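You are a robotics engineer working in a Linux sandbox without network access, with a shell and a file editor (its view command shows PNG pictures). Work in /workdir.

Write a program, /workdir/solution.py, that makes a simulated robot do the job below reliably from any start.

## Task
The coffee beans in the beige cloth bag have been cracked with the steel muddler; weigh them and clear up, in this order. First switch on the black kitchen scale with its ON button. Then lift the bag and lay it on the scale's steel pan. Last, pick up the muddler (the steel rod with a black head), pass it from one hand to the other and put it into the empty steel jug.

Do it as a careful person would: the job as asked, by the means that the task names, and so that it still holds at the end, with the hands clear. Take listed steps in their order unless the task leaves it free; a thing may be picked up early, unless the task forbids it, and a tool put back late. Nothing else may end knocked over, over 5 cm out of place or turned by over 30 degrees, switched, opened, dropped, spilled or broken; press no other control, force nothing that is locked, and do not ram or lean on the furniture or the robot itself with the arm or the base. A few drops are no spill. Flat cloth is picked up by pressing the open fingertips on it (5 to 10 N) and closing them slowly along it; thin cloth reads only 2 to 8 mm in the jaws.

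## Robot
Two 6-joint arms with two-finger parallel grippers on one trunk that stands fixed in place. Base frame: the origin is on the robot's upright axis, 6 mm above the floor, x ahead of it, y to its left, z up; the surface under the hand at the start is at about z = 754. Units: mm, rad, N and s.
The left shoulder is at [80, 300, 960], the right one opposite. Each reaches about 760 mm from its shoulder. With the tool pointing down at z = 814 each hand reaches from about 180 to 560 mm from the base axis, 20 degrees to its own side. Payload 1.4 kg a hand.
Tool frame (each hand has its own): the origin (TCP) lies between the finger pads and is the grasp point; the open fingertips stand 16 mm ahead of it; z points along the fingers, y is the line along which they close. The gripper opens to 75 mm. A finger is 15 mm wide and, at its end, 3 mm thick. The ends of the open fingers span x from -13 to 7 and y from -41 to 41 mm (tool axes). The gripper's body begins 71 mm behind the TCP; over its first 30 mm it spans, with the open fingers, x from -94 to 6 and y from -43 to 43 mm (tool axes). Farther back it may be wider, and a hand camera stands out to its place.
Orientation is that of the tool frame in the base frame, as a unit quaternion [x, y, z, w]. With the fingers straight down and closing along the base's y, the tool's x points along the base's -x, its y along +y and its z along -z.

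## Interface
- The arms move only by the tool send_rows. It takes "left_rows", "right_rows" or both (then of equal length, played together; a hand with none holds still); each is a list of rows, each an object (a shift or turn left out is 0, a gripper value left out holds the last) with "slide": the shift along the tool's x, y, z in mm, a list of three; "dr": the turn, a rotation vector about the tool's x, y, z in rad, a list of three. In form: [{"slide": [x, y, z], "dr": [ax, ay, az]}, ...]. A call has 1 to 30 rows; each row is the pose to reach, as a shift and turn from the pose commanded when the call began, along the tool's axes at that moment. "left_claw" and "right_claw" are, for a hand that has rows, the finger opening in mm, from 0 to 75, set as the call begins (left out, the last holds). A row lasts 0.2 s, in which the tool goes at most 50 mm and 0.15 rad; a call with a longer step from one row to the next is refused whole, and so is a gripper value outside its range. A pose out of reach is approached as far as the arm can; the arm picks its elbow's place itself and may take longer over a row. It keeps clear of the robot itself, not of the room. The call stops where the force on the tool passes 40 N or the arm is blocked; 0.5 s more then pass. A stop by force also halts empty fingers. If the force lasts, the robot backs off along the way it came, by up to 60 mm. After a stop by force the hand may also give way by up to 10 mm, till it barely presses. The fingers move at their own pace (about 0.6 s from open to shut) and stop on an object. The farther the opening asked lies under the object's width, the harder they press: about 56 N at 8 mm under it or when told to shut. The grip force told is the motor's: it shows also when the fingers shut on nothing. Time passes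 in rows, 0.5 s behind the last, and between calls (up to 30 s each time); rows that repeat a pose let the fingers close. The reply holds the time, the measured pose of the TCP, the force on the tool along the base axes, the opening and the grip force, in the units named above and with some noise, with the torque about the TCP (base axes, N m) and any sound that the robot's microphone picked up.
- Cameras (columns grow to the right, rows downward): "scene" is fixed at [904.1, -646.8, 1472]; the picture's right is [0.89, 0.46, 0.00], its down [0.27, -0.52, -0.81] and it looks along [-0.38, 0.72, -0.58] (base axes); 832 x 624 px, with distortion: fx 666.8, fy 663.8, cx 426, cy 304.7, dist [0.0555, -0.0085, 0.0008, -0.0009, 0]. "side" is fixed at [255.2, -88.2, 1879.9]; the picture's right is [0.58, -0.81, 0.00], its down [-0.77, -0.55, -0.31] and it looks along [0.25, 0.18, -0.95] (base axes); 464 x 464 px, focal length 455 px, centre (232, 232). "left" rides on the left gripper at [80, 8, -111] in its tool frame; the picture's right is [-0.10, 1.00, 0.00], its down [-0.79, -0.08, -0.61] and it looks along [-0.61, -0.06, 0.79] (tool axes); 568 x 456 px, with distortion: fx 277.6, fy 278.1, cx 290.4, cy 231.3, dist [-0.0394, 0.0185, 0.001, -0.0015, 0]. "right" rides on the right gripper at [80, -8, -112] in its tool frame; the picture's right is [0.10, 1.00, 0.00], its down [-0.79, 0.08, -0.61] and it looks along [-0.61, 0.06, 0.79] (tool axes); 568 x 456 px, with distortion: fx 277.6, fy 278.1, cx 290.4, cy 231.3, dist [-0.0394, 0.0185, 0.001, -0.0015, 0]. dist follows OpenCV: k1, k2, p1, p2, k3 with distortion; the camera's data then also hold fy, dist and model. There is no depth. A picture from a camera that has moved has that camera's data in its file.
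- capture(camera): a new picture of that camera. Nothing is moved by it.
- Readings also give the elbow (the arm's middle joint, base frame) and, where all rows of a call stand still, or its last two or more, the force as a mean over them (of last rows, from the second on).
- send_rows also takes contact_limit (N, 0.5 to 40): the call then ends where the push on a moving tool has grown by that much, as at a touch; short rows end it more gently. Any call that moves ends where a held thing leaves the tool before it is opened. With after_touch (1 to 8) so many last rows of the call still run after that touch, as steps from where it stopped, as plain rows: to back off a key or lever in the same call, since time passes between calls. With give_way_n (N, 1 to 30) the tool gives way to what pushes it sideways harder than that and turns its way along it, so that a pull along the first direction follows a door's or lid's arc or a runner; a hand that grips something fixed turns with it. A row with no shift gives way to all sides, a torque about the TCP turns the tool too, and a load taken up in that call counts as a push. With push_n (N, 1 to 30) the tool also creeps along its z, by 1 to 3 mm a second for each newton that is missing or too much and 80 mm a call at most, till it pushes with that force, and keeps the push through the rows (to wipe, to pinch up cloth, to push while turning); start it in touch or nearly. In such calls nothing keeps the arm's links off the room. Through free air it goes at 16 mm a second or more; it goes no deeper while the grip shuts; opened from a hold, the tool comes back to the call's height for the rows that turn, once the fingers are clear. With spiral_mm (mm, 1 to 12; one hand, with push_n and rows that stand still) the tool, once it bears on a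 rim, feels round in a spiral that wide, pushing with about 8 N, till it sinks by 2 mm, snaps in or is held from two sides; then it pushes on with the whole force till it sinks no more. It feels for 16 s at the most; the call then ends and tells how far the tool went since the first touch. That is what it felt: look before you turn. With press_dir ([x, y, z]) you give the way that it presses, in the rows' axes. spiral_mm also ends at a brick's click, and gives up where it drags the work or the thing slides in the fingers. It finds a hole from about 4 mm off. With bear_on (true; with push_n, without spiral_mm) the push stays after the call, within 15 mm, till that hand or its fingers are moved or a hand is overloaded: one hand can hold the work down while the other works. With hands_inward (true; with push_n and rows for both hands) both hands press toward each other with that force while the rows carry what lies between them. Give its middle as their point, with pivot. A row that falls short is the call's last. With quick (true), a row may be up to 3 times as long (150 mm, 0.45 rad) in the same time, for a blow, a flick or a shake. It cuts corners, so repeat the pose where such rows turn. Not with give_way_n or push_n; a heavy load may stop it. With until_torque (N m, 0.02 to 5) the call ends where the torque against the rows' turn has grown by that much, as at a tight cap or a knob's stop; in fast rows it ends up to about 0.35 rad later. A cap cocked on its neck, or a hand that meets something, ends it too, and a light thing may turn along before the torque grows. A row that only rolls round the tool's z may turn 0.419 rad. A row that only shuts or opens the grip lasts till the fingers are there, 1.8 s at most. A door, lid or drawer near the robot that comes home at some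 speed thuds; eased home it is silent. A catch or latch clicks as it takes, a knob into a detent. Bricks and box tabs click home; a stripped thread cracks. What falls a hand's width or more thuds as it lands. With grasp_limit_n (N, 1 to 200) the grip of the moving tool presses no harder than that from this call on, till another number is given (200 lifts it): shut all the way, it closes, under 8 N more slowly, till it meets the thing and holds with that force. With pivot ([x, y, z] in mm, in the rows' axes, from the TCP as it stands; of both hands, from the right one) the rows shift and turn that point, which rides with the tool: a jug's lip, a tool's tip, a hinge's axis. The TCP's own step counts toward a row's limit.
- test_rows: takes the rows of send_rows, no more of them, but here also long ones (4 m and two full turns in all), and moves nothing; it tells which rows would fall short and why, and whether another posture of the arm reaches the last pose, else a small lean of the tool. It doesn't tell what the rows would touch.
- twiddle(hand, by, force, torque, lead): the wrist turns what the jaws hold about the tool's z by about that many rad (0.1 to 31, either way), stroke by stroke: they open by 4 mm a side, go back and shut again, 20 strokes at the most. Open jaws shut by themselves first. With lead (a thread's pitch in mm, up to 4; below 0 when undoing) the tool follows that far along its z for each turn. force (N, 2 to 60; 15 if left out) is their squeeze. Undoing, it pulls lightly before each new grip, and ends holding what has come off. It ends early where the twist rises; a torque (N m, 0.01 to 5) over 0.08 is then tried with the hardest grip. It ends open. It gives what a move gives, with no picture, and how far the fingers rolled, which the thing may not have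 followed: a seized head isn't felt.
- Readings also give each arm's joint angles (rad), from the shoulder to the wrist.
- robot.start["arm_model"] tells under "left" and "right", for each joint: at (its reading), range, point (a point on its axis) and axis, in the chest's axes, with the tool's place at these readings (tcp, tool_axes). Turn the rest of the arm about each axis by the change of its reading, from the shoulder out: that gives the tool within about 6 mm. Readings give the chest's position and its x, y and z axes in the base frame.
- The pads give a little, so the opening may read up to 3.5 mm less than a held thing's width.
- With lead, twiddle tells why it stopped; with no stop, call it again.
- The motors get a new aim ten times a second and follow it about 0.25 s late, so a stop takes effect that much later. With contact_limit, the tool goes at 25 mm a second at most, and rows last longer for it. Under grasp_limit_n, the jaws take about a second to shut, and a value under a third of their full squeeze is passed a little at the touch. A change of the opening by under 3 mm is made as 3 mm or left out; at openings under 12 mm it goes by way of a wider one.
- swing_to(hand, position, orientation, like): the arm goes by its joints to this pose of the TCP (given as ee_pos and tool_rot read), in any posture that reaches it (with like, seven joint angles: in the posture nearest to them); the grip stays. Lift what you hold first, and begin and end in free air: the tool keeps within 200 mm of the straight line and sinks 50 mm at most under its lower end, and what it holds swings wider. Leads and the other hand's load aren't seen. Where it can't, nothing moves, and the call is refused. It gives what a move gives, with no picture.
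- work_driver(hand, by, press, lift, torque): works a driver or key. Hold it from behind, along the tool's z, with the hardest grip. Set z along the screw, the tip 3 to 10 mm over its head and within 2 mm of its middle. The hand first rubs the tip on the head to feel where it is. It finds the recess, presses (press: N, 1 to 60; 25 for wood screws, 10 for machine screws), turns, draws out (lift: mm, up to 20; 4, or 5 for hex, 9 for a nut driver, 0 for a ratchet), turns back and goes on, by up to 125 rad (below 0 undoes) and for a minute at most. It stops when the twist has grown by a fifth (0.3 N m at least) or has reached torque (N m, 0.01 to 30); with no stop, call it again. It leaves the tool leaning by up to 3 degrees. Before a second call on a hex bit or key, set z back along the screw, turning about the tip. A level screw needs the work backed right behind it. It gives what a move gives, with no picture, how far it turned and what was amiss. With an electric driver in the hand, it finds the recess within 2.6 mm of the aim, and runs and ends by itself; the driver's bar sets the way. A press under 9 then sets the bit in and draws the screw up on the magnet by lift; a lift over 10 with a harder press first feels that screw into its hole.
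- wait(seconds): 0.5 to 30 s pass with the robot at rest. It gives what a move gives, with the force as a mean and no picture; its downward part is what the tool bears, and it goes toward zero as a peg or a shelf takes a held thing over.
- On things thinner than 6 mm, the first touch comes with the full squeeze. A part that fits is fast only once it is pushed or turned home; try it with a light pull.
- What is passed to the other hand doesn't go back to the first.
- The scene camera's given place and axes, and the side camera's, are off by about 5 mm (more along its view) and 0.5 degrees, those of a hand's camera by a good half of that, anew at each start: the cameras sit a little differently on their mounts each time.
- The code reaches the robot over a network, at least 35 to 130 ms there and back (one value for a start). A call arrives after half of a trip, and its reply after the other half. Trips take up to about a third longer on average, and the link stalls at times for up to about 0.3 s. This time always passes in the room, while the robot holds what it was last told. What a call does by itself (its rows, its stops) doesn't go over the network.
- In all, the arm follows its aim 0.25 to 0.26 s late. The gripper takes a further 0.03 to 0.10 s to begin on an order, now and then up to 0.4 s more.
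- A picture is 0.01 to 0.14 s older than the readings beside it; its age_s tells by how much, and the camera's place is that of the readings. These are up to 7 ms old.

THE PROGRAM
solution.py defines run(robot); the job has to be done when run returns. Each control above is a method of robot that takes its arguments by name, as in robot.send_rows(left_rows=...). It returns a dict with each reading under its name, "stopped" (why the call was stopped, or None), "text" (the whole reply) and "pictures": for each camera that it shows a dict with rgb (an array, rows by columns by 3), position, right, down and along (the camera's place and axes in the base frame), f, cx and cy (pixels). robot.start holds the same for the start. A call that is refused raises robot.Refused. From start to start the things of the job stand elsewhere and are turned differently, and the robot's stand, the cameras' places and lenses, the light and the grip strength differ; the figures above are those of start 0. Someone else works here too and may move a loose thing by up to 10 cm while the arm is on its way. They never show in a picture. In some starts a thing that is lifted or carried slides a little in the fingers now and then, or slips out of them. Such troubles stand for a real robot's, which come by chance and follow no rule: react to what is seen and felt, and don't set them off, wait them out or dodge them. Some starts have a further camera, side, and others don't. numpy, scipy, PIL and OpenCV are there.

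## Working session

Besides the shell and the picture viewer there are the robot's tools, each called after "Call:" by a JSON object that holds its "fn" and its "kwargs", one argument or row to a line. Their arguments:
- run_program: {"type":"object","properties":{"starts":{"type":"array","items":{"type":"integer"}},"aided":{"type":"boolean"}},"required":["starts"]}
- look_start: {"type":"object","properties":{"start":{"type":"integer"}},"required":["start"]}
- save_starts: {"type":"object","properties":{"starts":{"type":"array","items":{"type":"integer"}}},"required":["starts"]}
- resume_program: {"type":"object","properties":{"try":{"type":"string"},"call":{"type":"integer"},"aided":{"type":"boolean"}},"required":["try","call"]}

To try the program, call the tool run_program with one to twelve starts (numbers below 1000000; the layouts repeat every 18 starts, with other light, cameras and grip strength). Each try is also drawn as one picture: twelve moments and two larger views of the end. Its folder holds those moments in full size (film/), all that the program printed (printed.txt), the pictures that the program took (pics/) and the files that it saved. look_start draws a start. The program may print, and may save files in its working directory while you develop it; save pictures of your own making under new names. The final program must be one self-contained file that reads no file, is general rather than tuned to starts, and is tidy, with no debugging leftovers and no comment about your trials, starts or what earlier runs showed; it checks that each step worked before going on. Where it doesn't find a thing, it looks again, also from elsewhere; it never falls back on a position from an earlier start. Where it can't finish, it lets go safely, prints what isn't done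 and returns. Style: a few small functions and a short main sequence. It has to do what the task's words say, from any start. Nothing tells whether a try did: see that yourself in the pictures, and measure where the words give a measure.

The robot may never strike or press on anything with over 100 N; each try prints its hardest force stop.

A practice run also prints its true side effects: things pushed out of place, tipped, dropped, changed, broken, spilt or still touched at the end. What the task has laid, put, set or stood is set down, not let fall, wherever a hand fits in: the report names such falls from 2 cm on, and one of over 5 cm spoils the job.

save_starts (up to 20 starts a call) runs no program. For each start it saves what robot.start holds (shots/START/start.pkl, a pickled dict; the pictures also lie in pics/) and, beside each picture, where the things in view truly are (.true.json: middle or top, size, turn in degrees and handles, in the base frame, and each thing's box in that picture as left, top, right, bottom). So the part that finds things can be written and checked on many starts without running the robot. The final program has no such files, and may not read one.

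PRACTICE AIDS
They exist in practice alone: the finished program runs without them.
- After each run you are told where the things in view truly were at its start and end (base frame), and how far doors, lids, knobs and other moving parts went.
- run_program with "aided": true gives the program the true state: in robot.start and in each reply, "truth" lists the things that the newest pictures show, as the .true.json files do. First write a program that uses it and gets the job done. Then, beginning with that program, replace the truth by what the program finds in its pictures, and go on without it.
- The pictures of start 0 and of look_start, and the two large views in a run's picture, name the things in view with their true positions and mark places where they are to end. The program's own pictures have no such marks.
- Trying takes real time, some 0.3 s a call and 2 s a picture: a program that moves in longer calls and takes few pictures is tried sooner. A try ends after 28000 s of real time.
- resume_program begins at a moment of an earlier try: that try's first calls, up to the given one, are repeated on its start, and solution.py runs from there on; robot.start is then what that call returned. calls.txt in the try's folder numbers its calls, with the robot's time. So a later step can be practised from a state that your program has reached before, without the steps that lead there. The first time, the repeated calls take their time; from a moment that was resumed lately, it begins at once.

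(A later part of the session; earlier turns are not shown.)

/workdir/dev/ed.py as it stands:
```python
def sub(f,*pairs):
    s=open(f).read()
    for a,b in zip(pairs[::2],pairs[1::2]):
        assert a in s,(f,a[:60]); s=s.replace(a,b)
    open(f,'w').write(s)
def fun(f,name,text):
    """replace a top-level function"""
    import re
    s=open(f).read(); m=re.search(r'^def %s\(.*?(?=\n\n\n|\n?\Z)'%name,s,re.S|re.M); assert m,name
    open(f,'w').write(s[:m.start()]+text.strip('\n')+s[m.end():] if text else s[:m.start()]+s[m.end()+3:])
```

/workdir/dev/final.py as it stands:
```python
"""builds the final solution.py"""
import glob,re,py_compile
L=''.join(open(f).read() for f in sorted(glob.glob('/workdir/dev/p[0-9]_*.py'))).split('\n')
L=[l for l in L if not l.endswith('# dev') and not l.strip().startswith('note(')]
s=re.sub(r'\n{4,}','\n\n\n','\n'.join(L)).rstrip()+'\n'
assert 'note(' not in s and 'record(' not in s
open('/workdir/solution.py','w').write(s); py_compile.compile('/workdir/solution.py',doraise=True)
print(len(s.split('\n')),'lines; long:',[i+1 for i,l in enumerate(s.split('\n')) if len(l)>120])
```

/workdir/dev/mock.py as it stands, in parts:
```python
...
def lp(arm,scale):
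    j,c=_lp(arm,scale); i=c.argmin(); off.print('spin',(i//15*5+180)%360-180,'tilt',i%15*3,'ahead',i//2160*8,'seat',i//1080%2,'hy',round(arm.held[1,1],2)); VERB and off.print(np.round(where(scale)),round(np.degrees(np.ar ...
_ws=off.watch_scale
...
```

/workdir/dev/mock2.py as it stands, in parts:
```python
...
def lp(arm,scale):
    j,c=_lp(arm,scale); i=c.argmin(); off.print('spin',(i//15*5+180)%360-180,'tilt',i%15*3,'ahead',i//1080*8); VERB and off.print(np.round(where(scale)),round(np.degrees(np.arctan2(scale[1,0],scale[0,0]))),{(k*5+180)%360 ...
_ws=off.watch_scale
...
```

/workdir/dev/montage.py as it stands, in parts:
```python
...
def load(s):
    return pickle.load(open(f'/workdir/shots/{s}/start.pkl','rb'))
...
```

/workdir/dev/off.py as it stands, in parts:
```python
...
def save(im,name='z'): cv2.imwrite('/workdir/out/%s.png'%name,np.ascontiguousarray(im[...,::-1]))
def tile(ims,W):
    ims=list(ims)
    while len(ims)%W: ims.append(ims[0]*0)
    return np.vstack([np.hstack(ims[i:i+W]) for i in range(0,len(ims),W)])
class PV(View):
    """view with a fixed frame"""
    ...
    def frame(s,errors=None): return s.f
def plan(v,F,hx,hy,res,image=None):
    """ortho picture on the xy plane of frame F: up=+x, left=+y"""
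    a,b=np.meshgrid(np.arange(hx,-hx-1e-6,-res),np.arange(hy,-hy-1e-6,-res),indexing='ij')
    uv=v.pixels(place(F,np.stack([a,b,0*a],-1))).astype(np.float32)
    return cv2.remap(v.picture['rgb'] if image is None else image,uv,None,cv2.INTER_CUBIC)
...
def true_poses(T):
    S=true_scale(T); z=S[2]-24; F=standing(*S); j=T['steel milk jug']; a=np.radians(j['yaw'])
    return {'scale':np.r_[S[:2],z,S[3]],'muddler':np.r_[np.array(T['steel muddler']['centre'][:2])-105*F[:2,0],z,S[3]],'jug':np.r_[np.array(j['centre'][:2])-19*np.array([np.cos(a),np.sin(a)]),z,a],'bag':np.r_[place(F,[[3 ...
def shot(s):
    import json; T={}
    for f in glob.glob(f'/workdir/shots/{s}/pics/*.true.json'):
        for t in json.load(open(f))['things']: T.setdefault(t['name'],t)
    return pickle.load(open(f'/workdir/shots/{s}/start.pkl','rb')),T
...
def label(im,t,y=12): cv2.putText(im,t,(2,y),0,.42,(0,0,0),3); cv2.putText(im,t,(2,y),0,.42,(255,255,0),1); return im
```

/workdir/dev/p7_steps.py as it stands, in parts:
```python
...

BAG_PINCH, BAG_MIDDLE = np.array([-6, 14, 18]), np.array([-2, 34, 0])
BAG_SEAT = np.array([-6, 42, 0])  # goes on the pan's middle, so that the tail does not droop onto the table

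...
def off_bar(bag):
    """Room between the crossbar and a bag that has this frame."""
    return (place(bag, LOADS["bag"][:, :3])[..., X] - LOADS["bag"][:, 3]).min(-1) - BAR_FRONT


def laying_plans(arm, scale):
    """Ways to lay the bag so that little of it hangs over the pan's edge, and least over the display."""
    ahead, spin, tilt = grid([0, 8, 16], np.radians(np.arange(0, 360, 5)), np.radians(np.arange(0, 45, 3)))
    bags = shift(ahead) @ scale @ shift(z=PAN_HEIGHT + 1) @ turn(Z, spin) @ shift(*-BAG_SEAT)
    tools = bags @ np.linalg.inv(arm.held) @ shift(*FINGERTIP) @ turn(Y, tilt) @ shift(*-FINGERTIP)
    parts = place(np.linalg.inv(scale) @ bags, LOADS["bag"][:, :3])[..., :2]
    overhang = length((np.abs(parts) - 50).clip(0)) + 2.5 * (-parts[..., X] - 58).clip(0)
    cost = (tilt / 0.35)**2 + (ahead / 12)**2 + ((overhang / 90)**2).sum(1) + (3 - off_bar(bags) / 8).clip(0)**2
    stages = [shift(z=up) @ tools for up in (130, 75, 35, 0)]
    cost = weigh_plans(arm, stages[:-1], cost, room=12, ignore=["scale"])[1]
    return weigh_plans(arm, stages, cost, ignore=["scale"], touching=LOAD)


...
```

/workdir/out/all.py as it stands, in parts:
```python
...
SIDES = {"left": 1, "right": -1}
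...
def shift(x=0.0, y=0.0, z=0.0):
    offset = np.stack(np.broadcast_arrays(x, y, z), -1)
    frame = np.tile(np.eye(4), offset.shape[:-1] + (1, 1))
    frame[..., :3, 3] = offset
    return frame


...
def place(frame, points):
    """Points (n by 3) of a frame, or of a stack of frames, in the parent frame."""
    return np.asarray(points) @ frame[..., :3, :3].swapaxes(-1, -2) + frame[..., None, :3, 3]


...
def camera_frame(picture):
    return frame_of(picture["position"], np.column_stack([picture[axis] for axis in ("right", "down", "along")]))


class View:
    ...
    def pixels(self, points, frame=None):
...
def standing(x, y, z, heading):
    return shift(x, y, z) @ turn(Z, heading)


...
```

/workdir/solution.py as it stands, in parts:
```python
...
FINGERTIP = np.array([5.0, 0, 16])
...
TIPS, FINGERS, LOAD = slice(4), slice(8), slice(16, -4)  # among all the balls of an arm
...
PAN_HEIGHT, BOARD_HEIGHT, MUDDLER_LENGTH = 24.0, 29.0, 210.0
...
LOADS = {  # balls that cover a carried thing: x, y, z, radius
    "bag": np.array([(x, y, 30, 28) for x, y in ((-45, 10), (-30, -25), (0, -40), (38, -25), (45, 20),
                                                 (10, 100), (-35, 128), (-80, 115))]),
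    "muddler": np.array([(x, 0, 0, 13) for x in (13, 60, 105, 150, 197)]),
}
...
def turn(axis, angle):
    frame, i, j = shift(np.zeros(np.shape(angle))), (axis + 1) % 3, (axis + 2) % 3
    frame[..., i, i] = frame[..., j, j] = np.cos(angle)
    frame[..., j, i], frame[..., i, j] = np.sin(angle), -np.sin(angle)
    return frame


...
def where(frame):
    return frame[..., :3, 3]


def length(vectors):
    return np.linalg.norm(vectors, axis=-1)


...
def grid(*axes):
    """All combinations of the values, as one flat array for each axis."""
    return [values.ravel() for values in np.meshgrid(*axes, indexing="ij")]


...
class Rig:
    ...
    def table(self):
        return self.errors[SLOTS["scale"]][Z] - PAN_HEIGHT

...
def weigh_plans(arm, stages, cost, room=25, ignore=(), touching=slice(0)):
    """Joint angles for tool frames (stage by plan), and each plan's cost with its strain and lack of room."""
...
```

View /workdir/out/z.png

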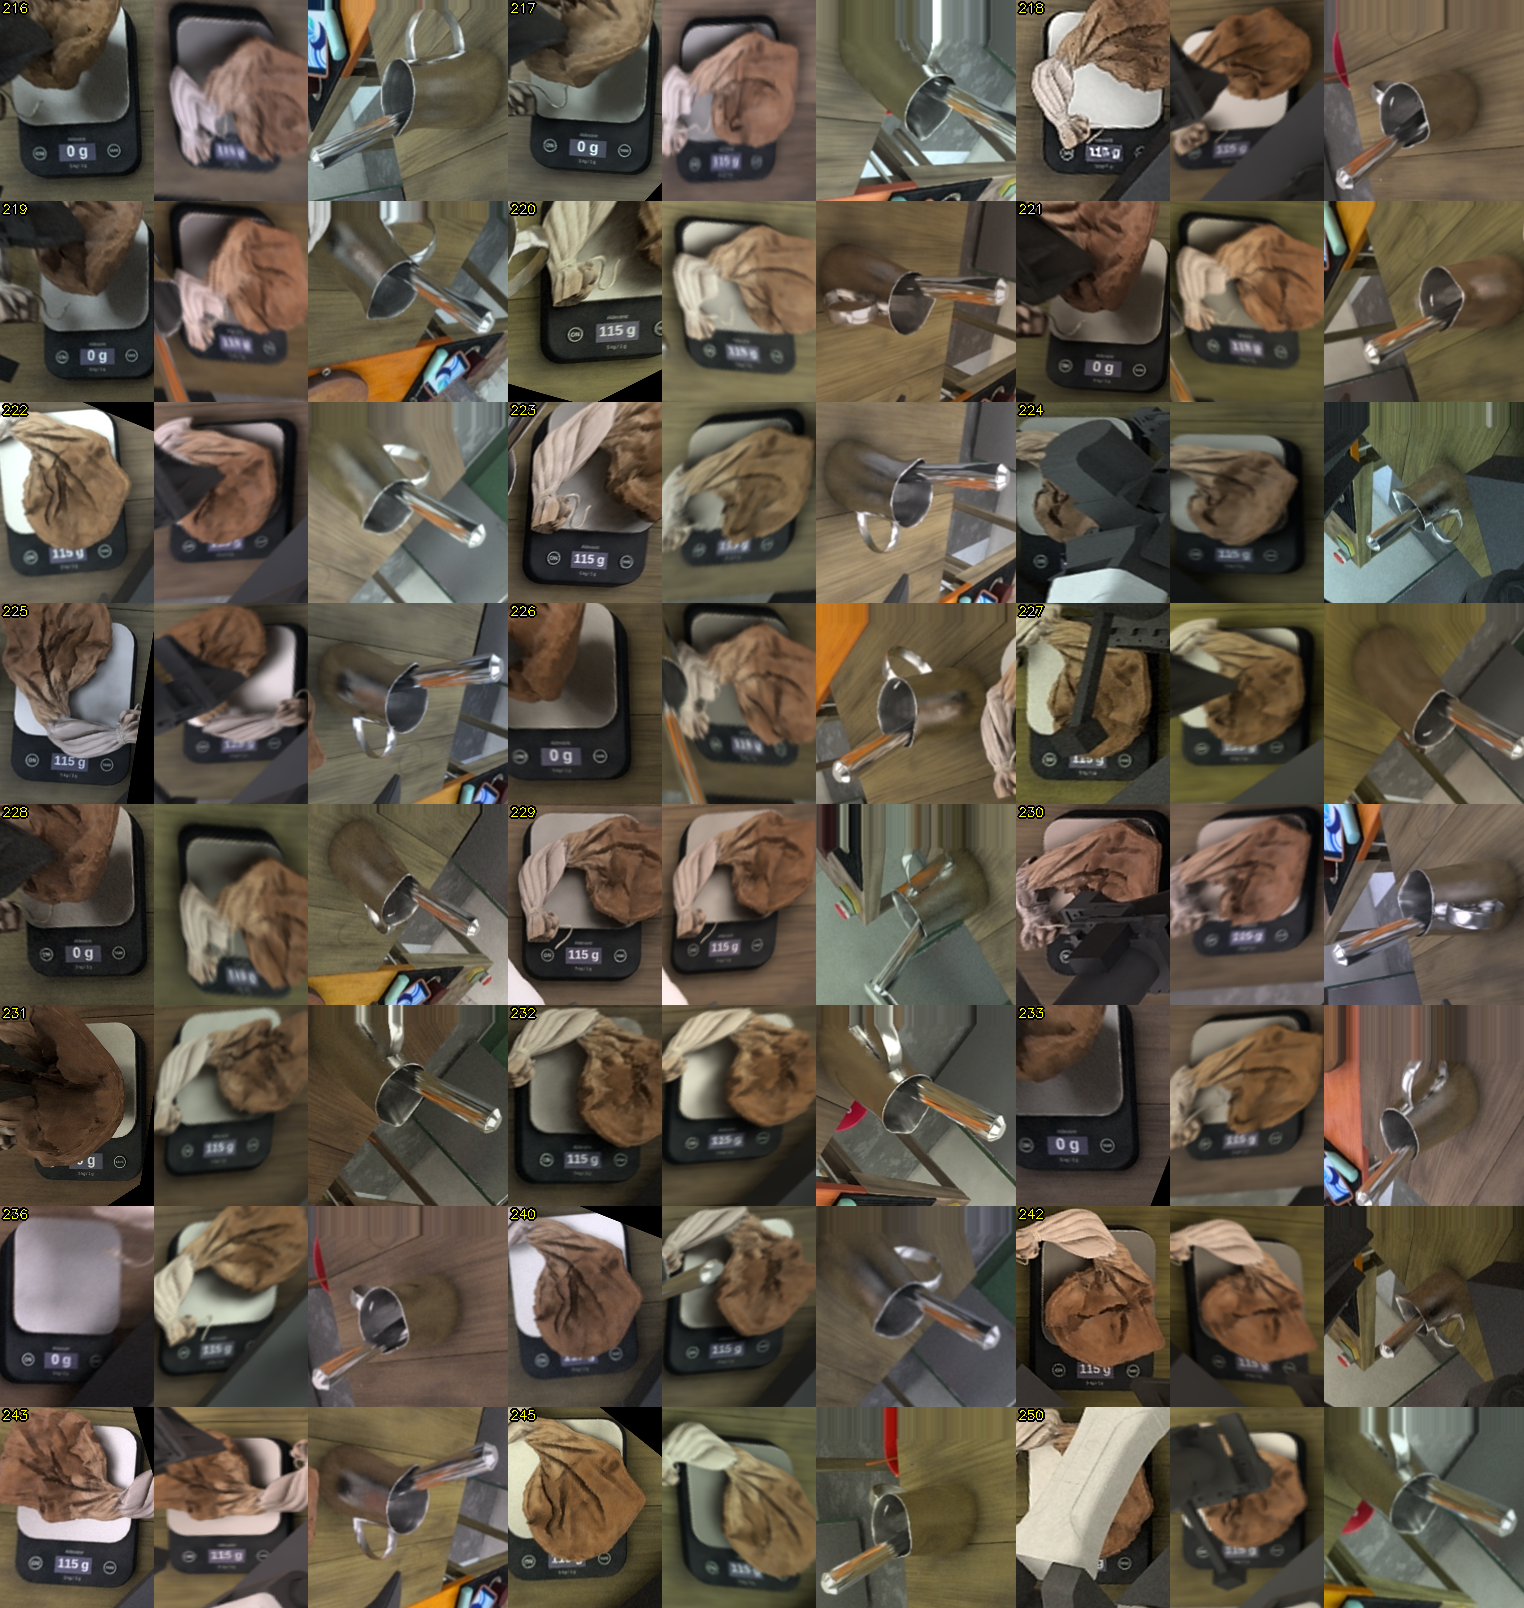

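```bash
cd /workdir/dev; export OMP_NUM_THREADS=1; python3 - <<'E'
from ed import *
sub('mock.py',"'ahead',i//2160*8,'seat',i//1080%2,","'ahead',i//1080*8,","c.reshape(6,-1,15)","c.reshape(3,-1,15)")
E
cat mk.sh; head -20 off.py; ./mk.sh; python3 mock.py 0 36 > ../out/mock_v3.txt; cp ../out/final_v3.py ../solution.py; grep -o '^ *[0-9]* \|spin [-0-9]* tilt [0-9]* ahead [0-9]* hy [-0-9.]*\|Not done.*' ../out/mock_v3.txt | awk '/^ *[0-9]+ $/{printf "\n%s",$0;n=0;next}{if(n++==0)printf " %s",$0}'
```

```text
#!/bin/bash
# usage: mk.sh [exp.py]  -> solution.py (development build: parts + experiment + logging)
cd /workdir/dev
cat p[0-9]_*.py "$@" devtail.py > ../solution.py
python3 -m py_compile ../solution.py
"""offline helpers: load the program parts, replay logs"""
import pickle,glob,time,sys,os
src=''.join(open(f).read() for f in sorted(glob.glob('/workdir/dev/p[0-9]_*.py')))
def note(*a): 
    if VERBOSE: print(*[np.round(x,2) if not isinstance(x,str) else x for x in a])
VERBOSE=True
exec(compile(src,'/workdir/out/all.py','exec')); open('/workdir/out/all.py','w').write(src)
np.set_printoptions(precision=2,suppress=True,linewidth=170)
class Fake:
    def __init__(s,start): s.start=start
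def things(d): return {t['name']:t for t in d['truth']}
def true_scale(T):
    d=np.array(T['cloth bag']['centre'])-T['steel muddler']['centre']
    return np.r_[T['scale pan']['top'],np.arctan2(d[1],d[0])-np.arctan2(254+240,394-125)]
def save(im,name='z'): cv2.imwrite('/workdir/out/%s.png'%name,np.ascontiguousarray(im[...,::-1]))
def tile(ims,W):
    ims=list(ims)
    while len(ims)%W: ims.append(ims[0]*0)
    return np.vstack([np.hstack(ims[i:i+W]) for i in range(0,len(ims),W)])
class PV(View):

 0  spin -15 tilt 0 ahead 0 hy 1.0
 1  spin -25 tilt 0 ahead 0 hy 0.92
 2  spin 35 tilt 18 ahead 8 hy 0.78
 3  spin 0 tilt 9 ahead 8 hy 0.99
 4  spin -25 tilt 0 ahead 0 hy 1.0
 5  spin -20 tilt 9 ahead 0 hy 0.99
 6  spin -15 tilt 15 ahead 0 hy 0.73
 7  spin -15 tilt 3 ahead 0 hy 1.0
 8  spin -30 tilt 9 ahead 0 hy 0.98
 9  spin 105 tilt 18 ahead 8 hy 0.77
10  spin -15 tilt 18 ahead 0 hy 1.0
11  spin -60 tilt 12 ahead 8 hy 0.77
12  spin -30 tilt 3 ahead 0 hy 1.0
13  spin -15 tilt 0 ahead 0 hy 1.0
14  spin -15 tilt 0 ahead 0 hy 1.0
15  spin -50 tilt 9 ahead 0 hy 0.74
16  spin -25 tilt 18 ahead 0 hy 0.8
17  spin -15 tilt 0 ahead 0 hy 1.0
18  spin -15 tilt 0 ahead 0 hy 1.0
19  spin -25 tilt 0 ahead 0 hy 0.92
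20  spin 35 tilt 18 ahead 8 hy 0.78
21  spin 0 tilt 9 ahead 8 hy 0.99
22  spin -25 tilt 0 ahead 0 hy 1.0
23  spin -20 tilt 9 ahead 0 hy 0.99
24  spin -15 tilt 15 ahead 0 hy 0.73
25  spin -15 tilt 3 ahead 0 hy 1.0
26  spin -30 tilt 9 ahead 0 hy 0.98
27  spin 105 tilt 18 ahead 8 hy 0.77
28  spin -15 tilt 18 ahead 0 hy 1.0
29  spin -60 tilt 12 ahead 8 hy 0.77
30  spin -30 tilt 3 ahead 0 hy 1.0
31  spin -15 tilt 0 ahead 0 hy 1.0
32  spin -15 tilt 0 ahead 0 hy 1.0
33  spin -50 tilt 9 ahead 0 hy 0.74
34  spin -25 tilt 18 ahead 0 hy 0.8
35  spin -15 tilt 0 ahead 0 hy 1.0
```

```bash
cd /workdir/dev; export OMP_NUM_THREADS=1; cat > m7.py <<'E'
"""m7.py RUNGLOB...: wide plan views of the bag on the pan (best hand view late, scene at end) with the pan's outline"""
from off import *
import json
ims=[]
for run in [r for a in sys.argv[1:] for r in sorted(glob.glob('/workdir/runs/03[1-9]_start'+a)+glob.glob('/workdir/runs/04*_start'+a))]:
    s=int(run.split('start')[1]); P=true_poses(shot(s%18)[1]); F=standing(*P['scale'])
    V=[]
    for f in sorted(glob.glob(run+'/pics/*.png')):
        p=json.load(open(f[:-3]+'json')); p['rgb']=cv2.imread(f)[...,::-1]; v=PV(p,camera_frame(p)); v.name=f.split('_')[-1][:-4]; V.append(v)
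    n=34 if any(v.name=='side' for v in V) else 29
    Q=place(F,[(a,b,24) for a in(-110,90) for b in(-80,110)])
    def q(v):
        u=v.pixels(Q); h,w=v.image.shape[:2]
        if v.name not in SIDES: return 0
        front=(place(np.linalg.inv(v.frame()),Q)[:,2]>50).all()
        return front*(1000-np.abs(u-u.clip(0,[w,260])).sum()+np.sqrt(cv2.contourArea(np.float32(u[[0,1,3,2]]))))
    sc=next(v for v in V if v.name=='scene'); last=cv2.imread(sorted(glob.glob(run+'/film/*.png'))[-1])[...,::-1]
    end=PV(dict(sc.picture,rgb=cv2.resize(last,sc.image.shape[1::-1])),sc.f)
    row=[plan(d,F@shift(-10,0,30),140,140,1.1) for d in (max(V[-n:],key=q),end)]
    ims.append(label(np.hstack(row),'%d L%d'%(s,s%18)))
save(tile(ims,3))
E
python3 m7.py 294 312 335 267 330 258 276 263 268 281 285 299 321 286 304
```

```text
(no output)
```

View /workdir/out/z.png

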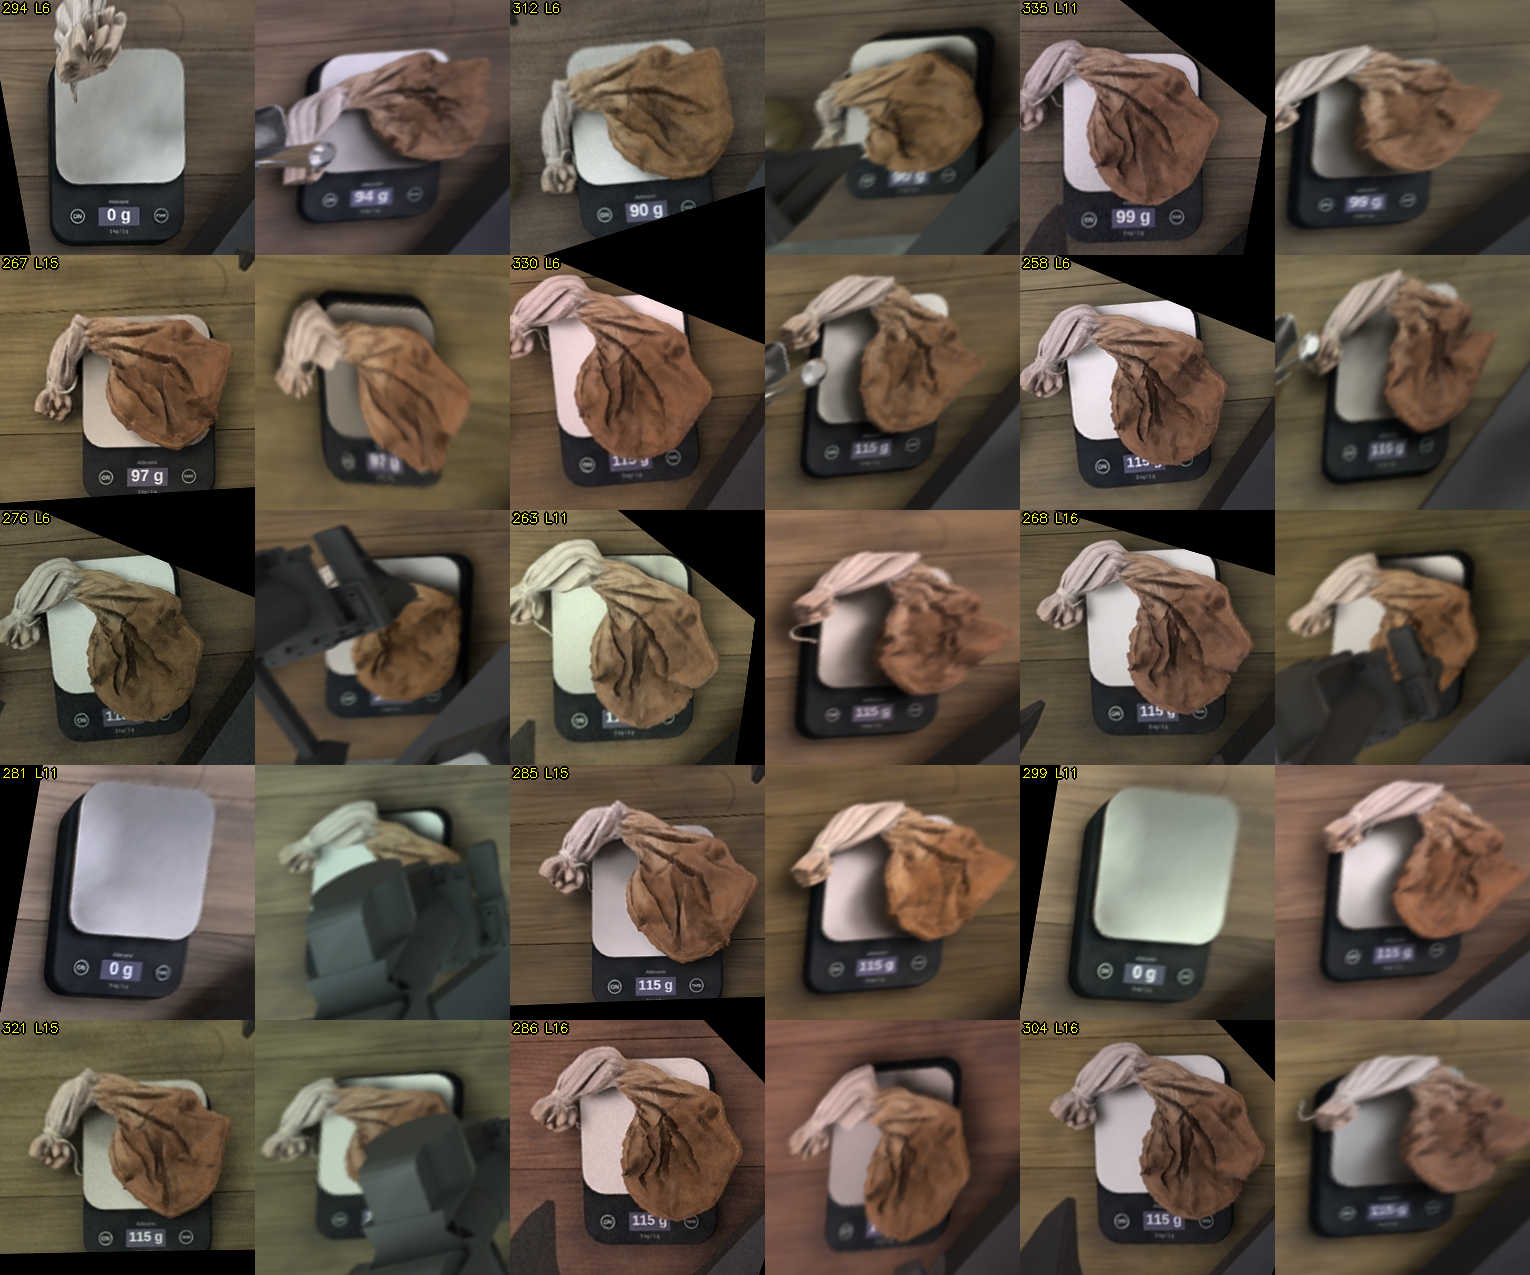

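```bash
cd /workdir/dev; export OMP_NUM_THREADS=1; python3 - <<'E'
from ed import *
fun('p7_steps.py','laying_plans','''
def tail_over_side(arm, bags):
    """How far the tail's middle passes a side of the pan, for frames of the bag in the scale's.

    There it would droop onto the table. A pinch along the bag has drawn it in a little."""
    aside = where(bags @ shift(*BAG_TAIL) @ shift(y=-30 * arm.held[Y, Y]**4))[:, Y]
    return aside - aside.clip(-61, 61)


def laying_plans(arm, scale):
    """Ways to lay the bag so that little of it hangs over the pan's edge, and least over the display."""
    ahead, spin, tilt = grid([0, 8, 16], np.radians(np.arange(0, 360, 5)), np.radians(np.arange(0, 45, 3)))
    bags = np.linalg.inv(scale) @ shift(ahead) @ scale @ shift(z=PAN_HEIGHT + 1) @ turn(Z, spin) @ shift(*-BAG_SEAT)
    parts, tail = place(bags, LOADS["bag"][:, :3])[..., :2], tail_over_side(arm, bags)
    overhang = length((np.abs(parts) - 50).clip(0)) + 2.5 * (-parts[..., X] - 58).clip(0)
    drawn_in = tail.clip(-11, 11)
    bags = scale @ shift(y=-drawn_in) @ bags
    tools = bags @ np.linalg.inv(arm.held) @ shift(*FINGERTIP) @ turn(Y, tilt) @ shift(*-FINGERTIP)
    cost = ((tilt / 0.35)**2 + (ahead / 12)**2 + ((overhang / 90)**2).sum(1) + ((tail - drawn_in) / 6)**2
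            + (3 - off_bar(bags) / 8).clip(0)**2)
    stages = [shift(z=up) @ tools for up in (130, 75, 35, 0)]
    cost = weigh_plans(arm, stages[:-1], cost, room=12, ignore=["scale"])[1]
    return weigh_plans(arm, stages, cost, ignore=["scale"], touching=LOAD)
''')
sub('p7_steps.py',"BAG_PINCH, BAG_MIDDLE = np.array([-6, 14, 18]), np.array([-2, 34, 0])","BAG_PINCH, BAG_MIDDLE, BAG_TAIL = np.array([(-6, 14, 18), (-2, 34, 0), (-35, 128, 0)])",
"# goes on the pan's middle, so that the tail does not droop onto the table","# goes on the pan's middle")
E
python3 mock.py 0 18 > ../out/mock_v5.txt; grep -o '^ *[0-9]* \|spin [-0-9]* tilt [0-9]* ahead [0-9]* hy [-0-9.]*\|Not done.*' ../out/mock_v5.txt | awk '/^ *[0-9]+ $/{printf "\n%s",$0;n=0;next}{if(n++==0)printf " %s",$0}'; grep -c 'Done\.' ../out/mock_v5.txt; python3 final.py; cp ../solution.py ../out/final_v5.py
```

```text
 0  spin -15 tilt 0 ahead 0 hy 1.0
 1  spin -25 tilt 0 ahead 0 hy 0.92
 2  spin 35 tilt 18 ahead 8 hy 0.78
 3  spin 0 tilt 9 ahead 8 hy 0.99
 4  spin -25 tilt 0 ahead 0 hy 1.0
 5  spin -20 tilt 9 ahead 0 hy 0.99
 6  spin -50 tilt 15 ahead 0 hy 0.73
 7  spin -15 tilt 3 ahead 0 hy 1.0
 8  spin -30 tilt 9 ahead 0 hy 0.98
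 9  spin 105 tilt 18 ahead 8 hy 0.77
10  spin -15 tilt 18 ahead 0 hy 1.0
11  spin -65 tilt 9 ahead 8 hy 0.77
12  spin -30 tilt 3 ahead 0 hy 1.0
13  spin -15 tilt 0 ahead 0 hy 1.0
14  spin -15 tilt 0 ahead 0 hy 1.0
15  spin -55 tilt 9 ahead 0 hy 0.74
16  spin -60 tilt 9 ahead 0 hy 0.8
17  spin -15 tilt 0 ahead 0 hy 1.018
1310 lines; long: []
```

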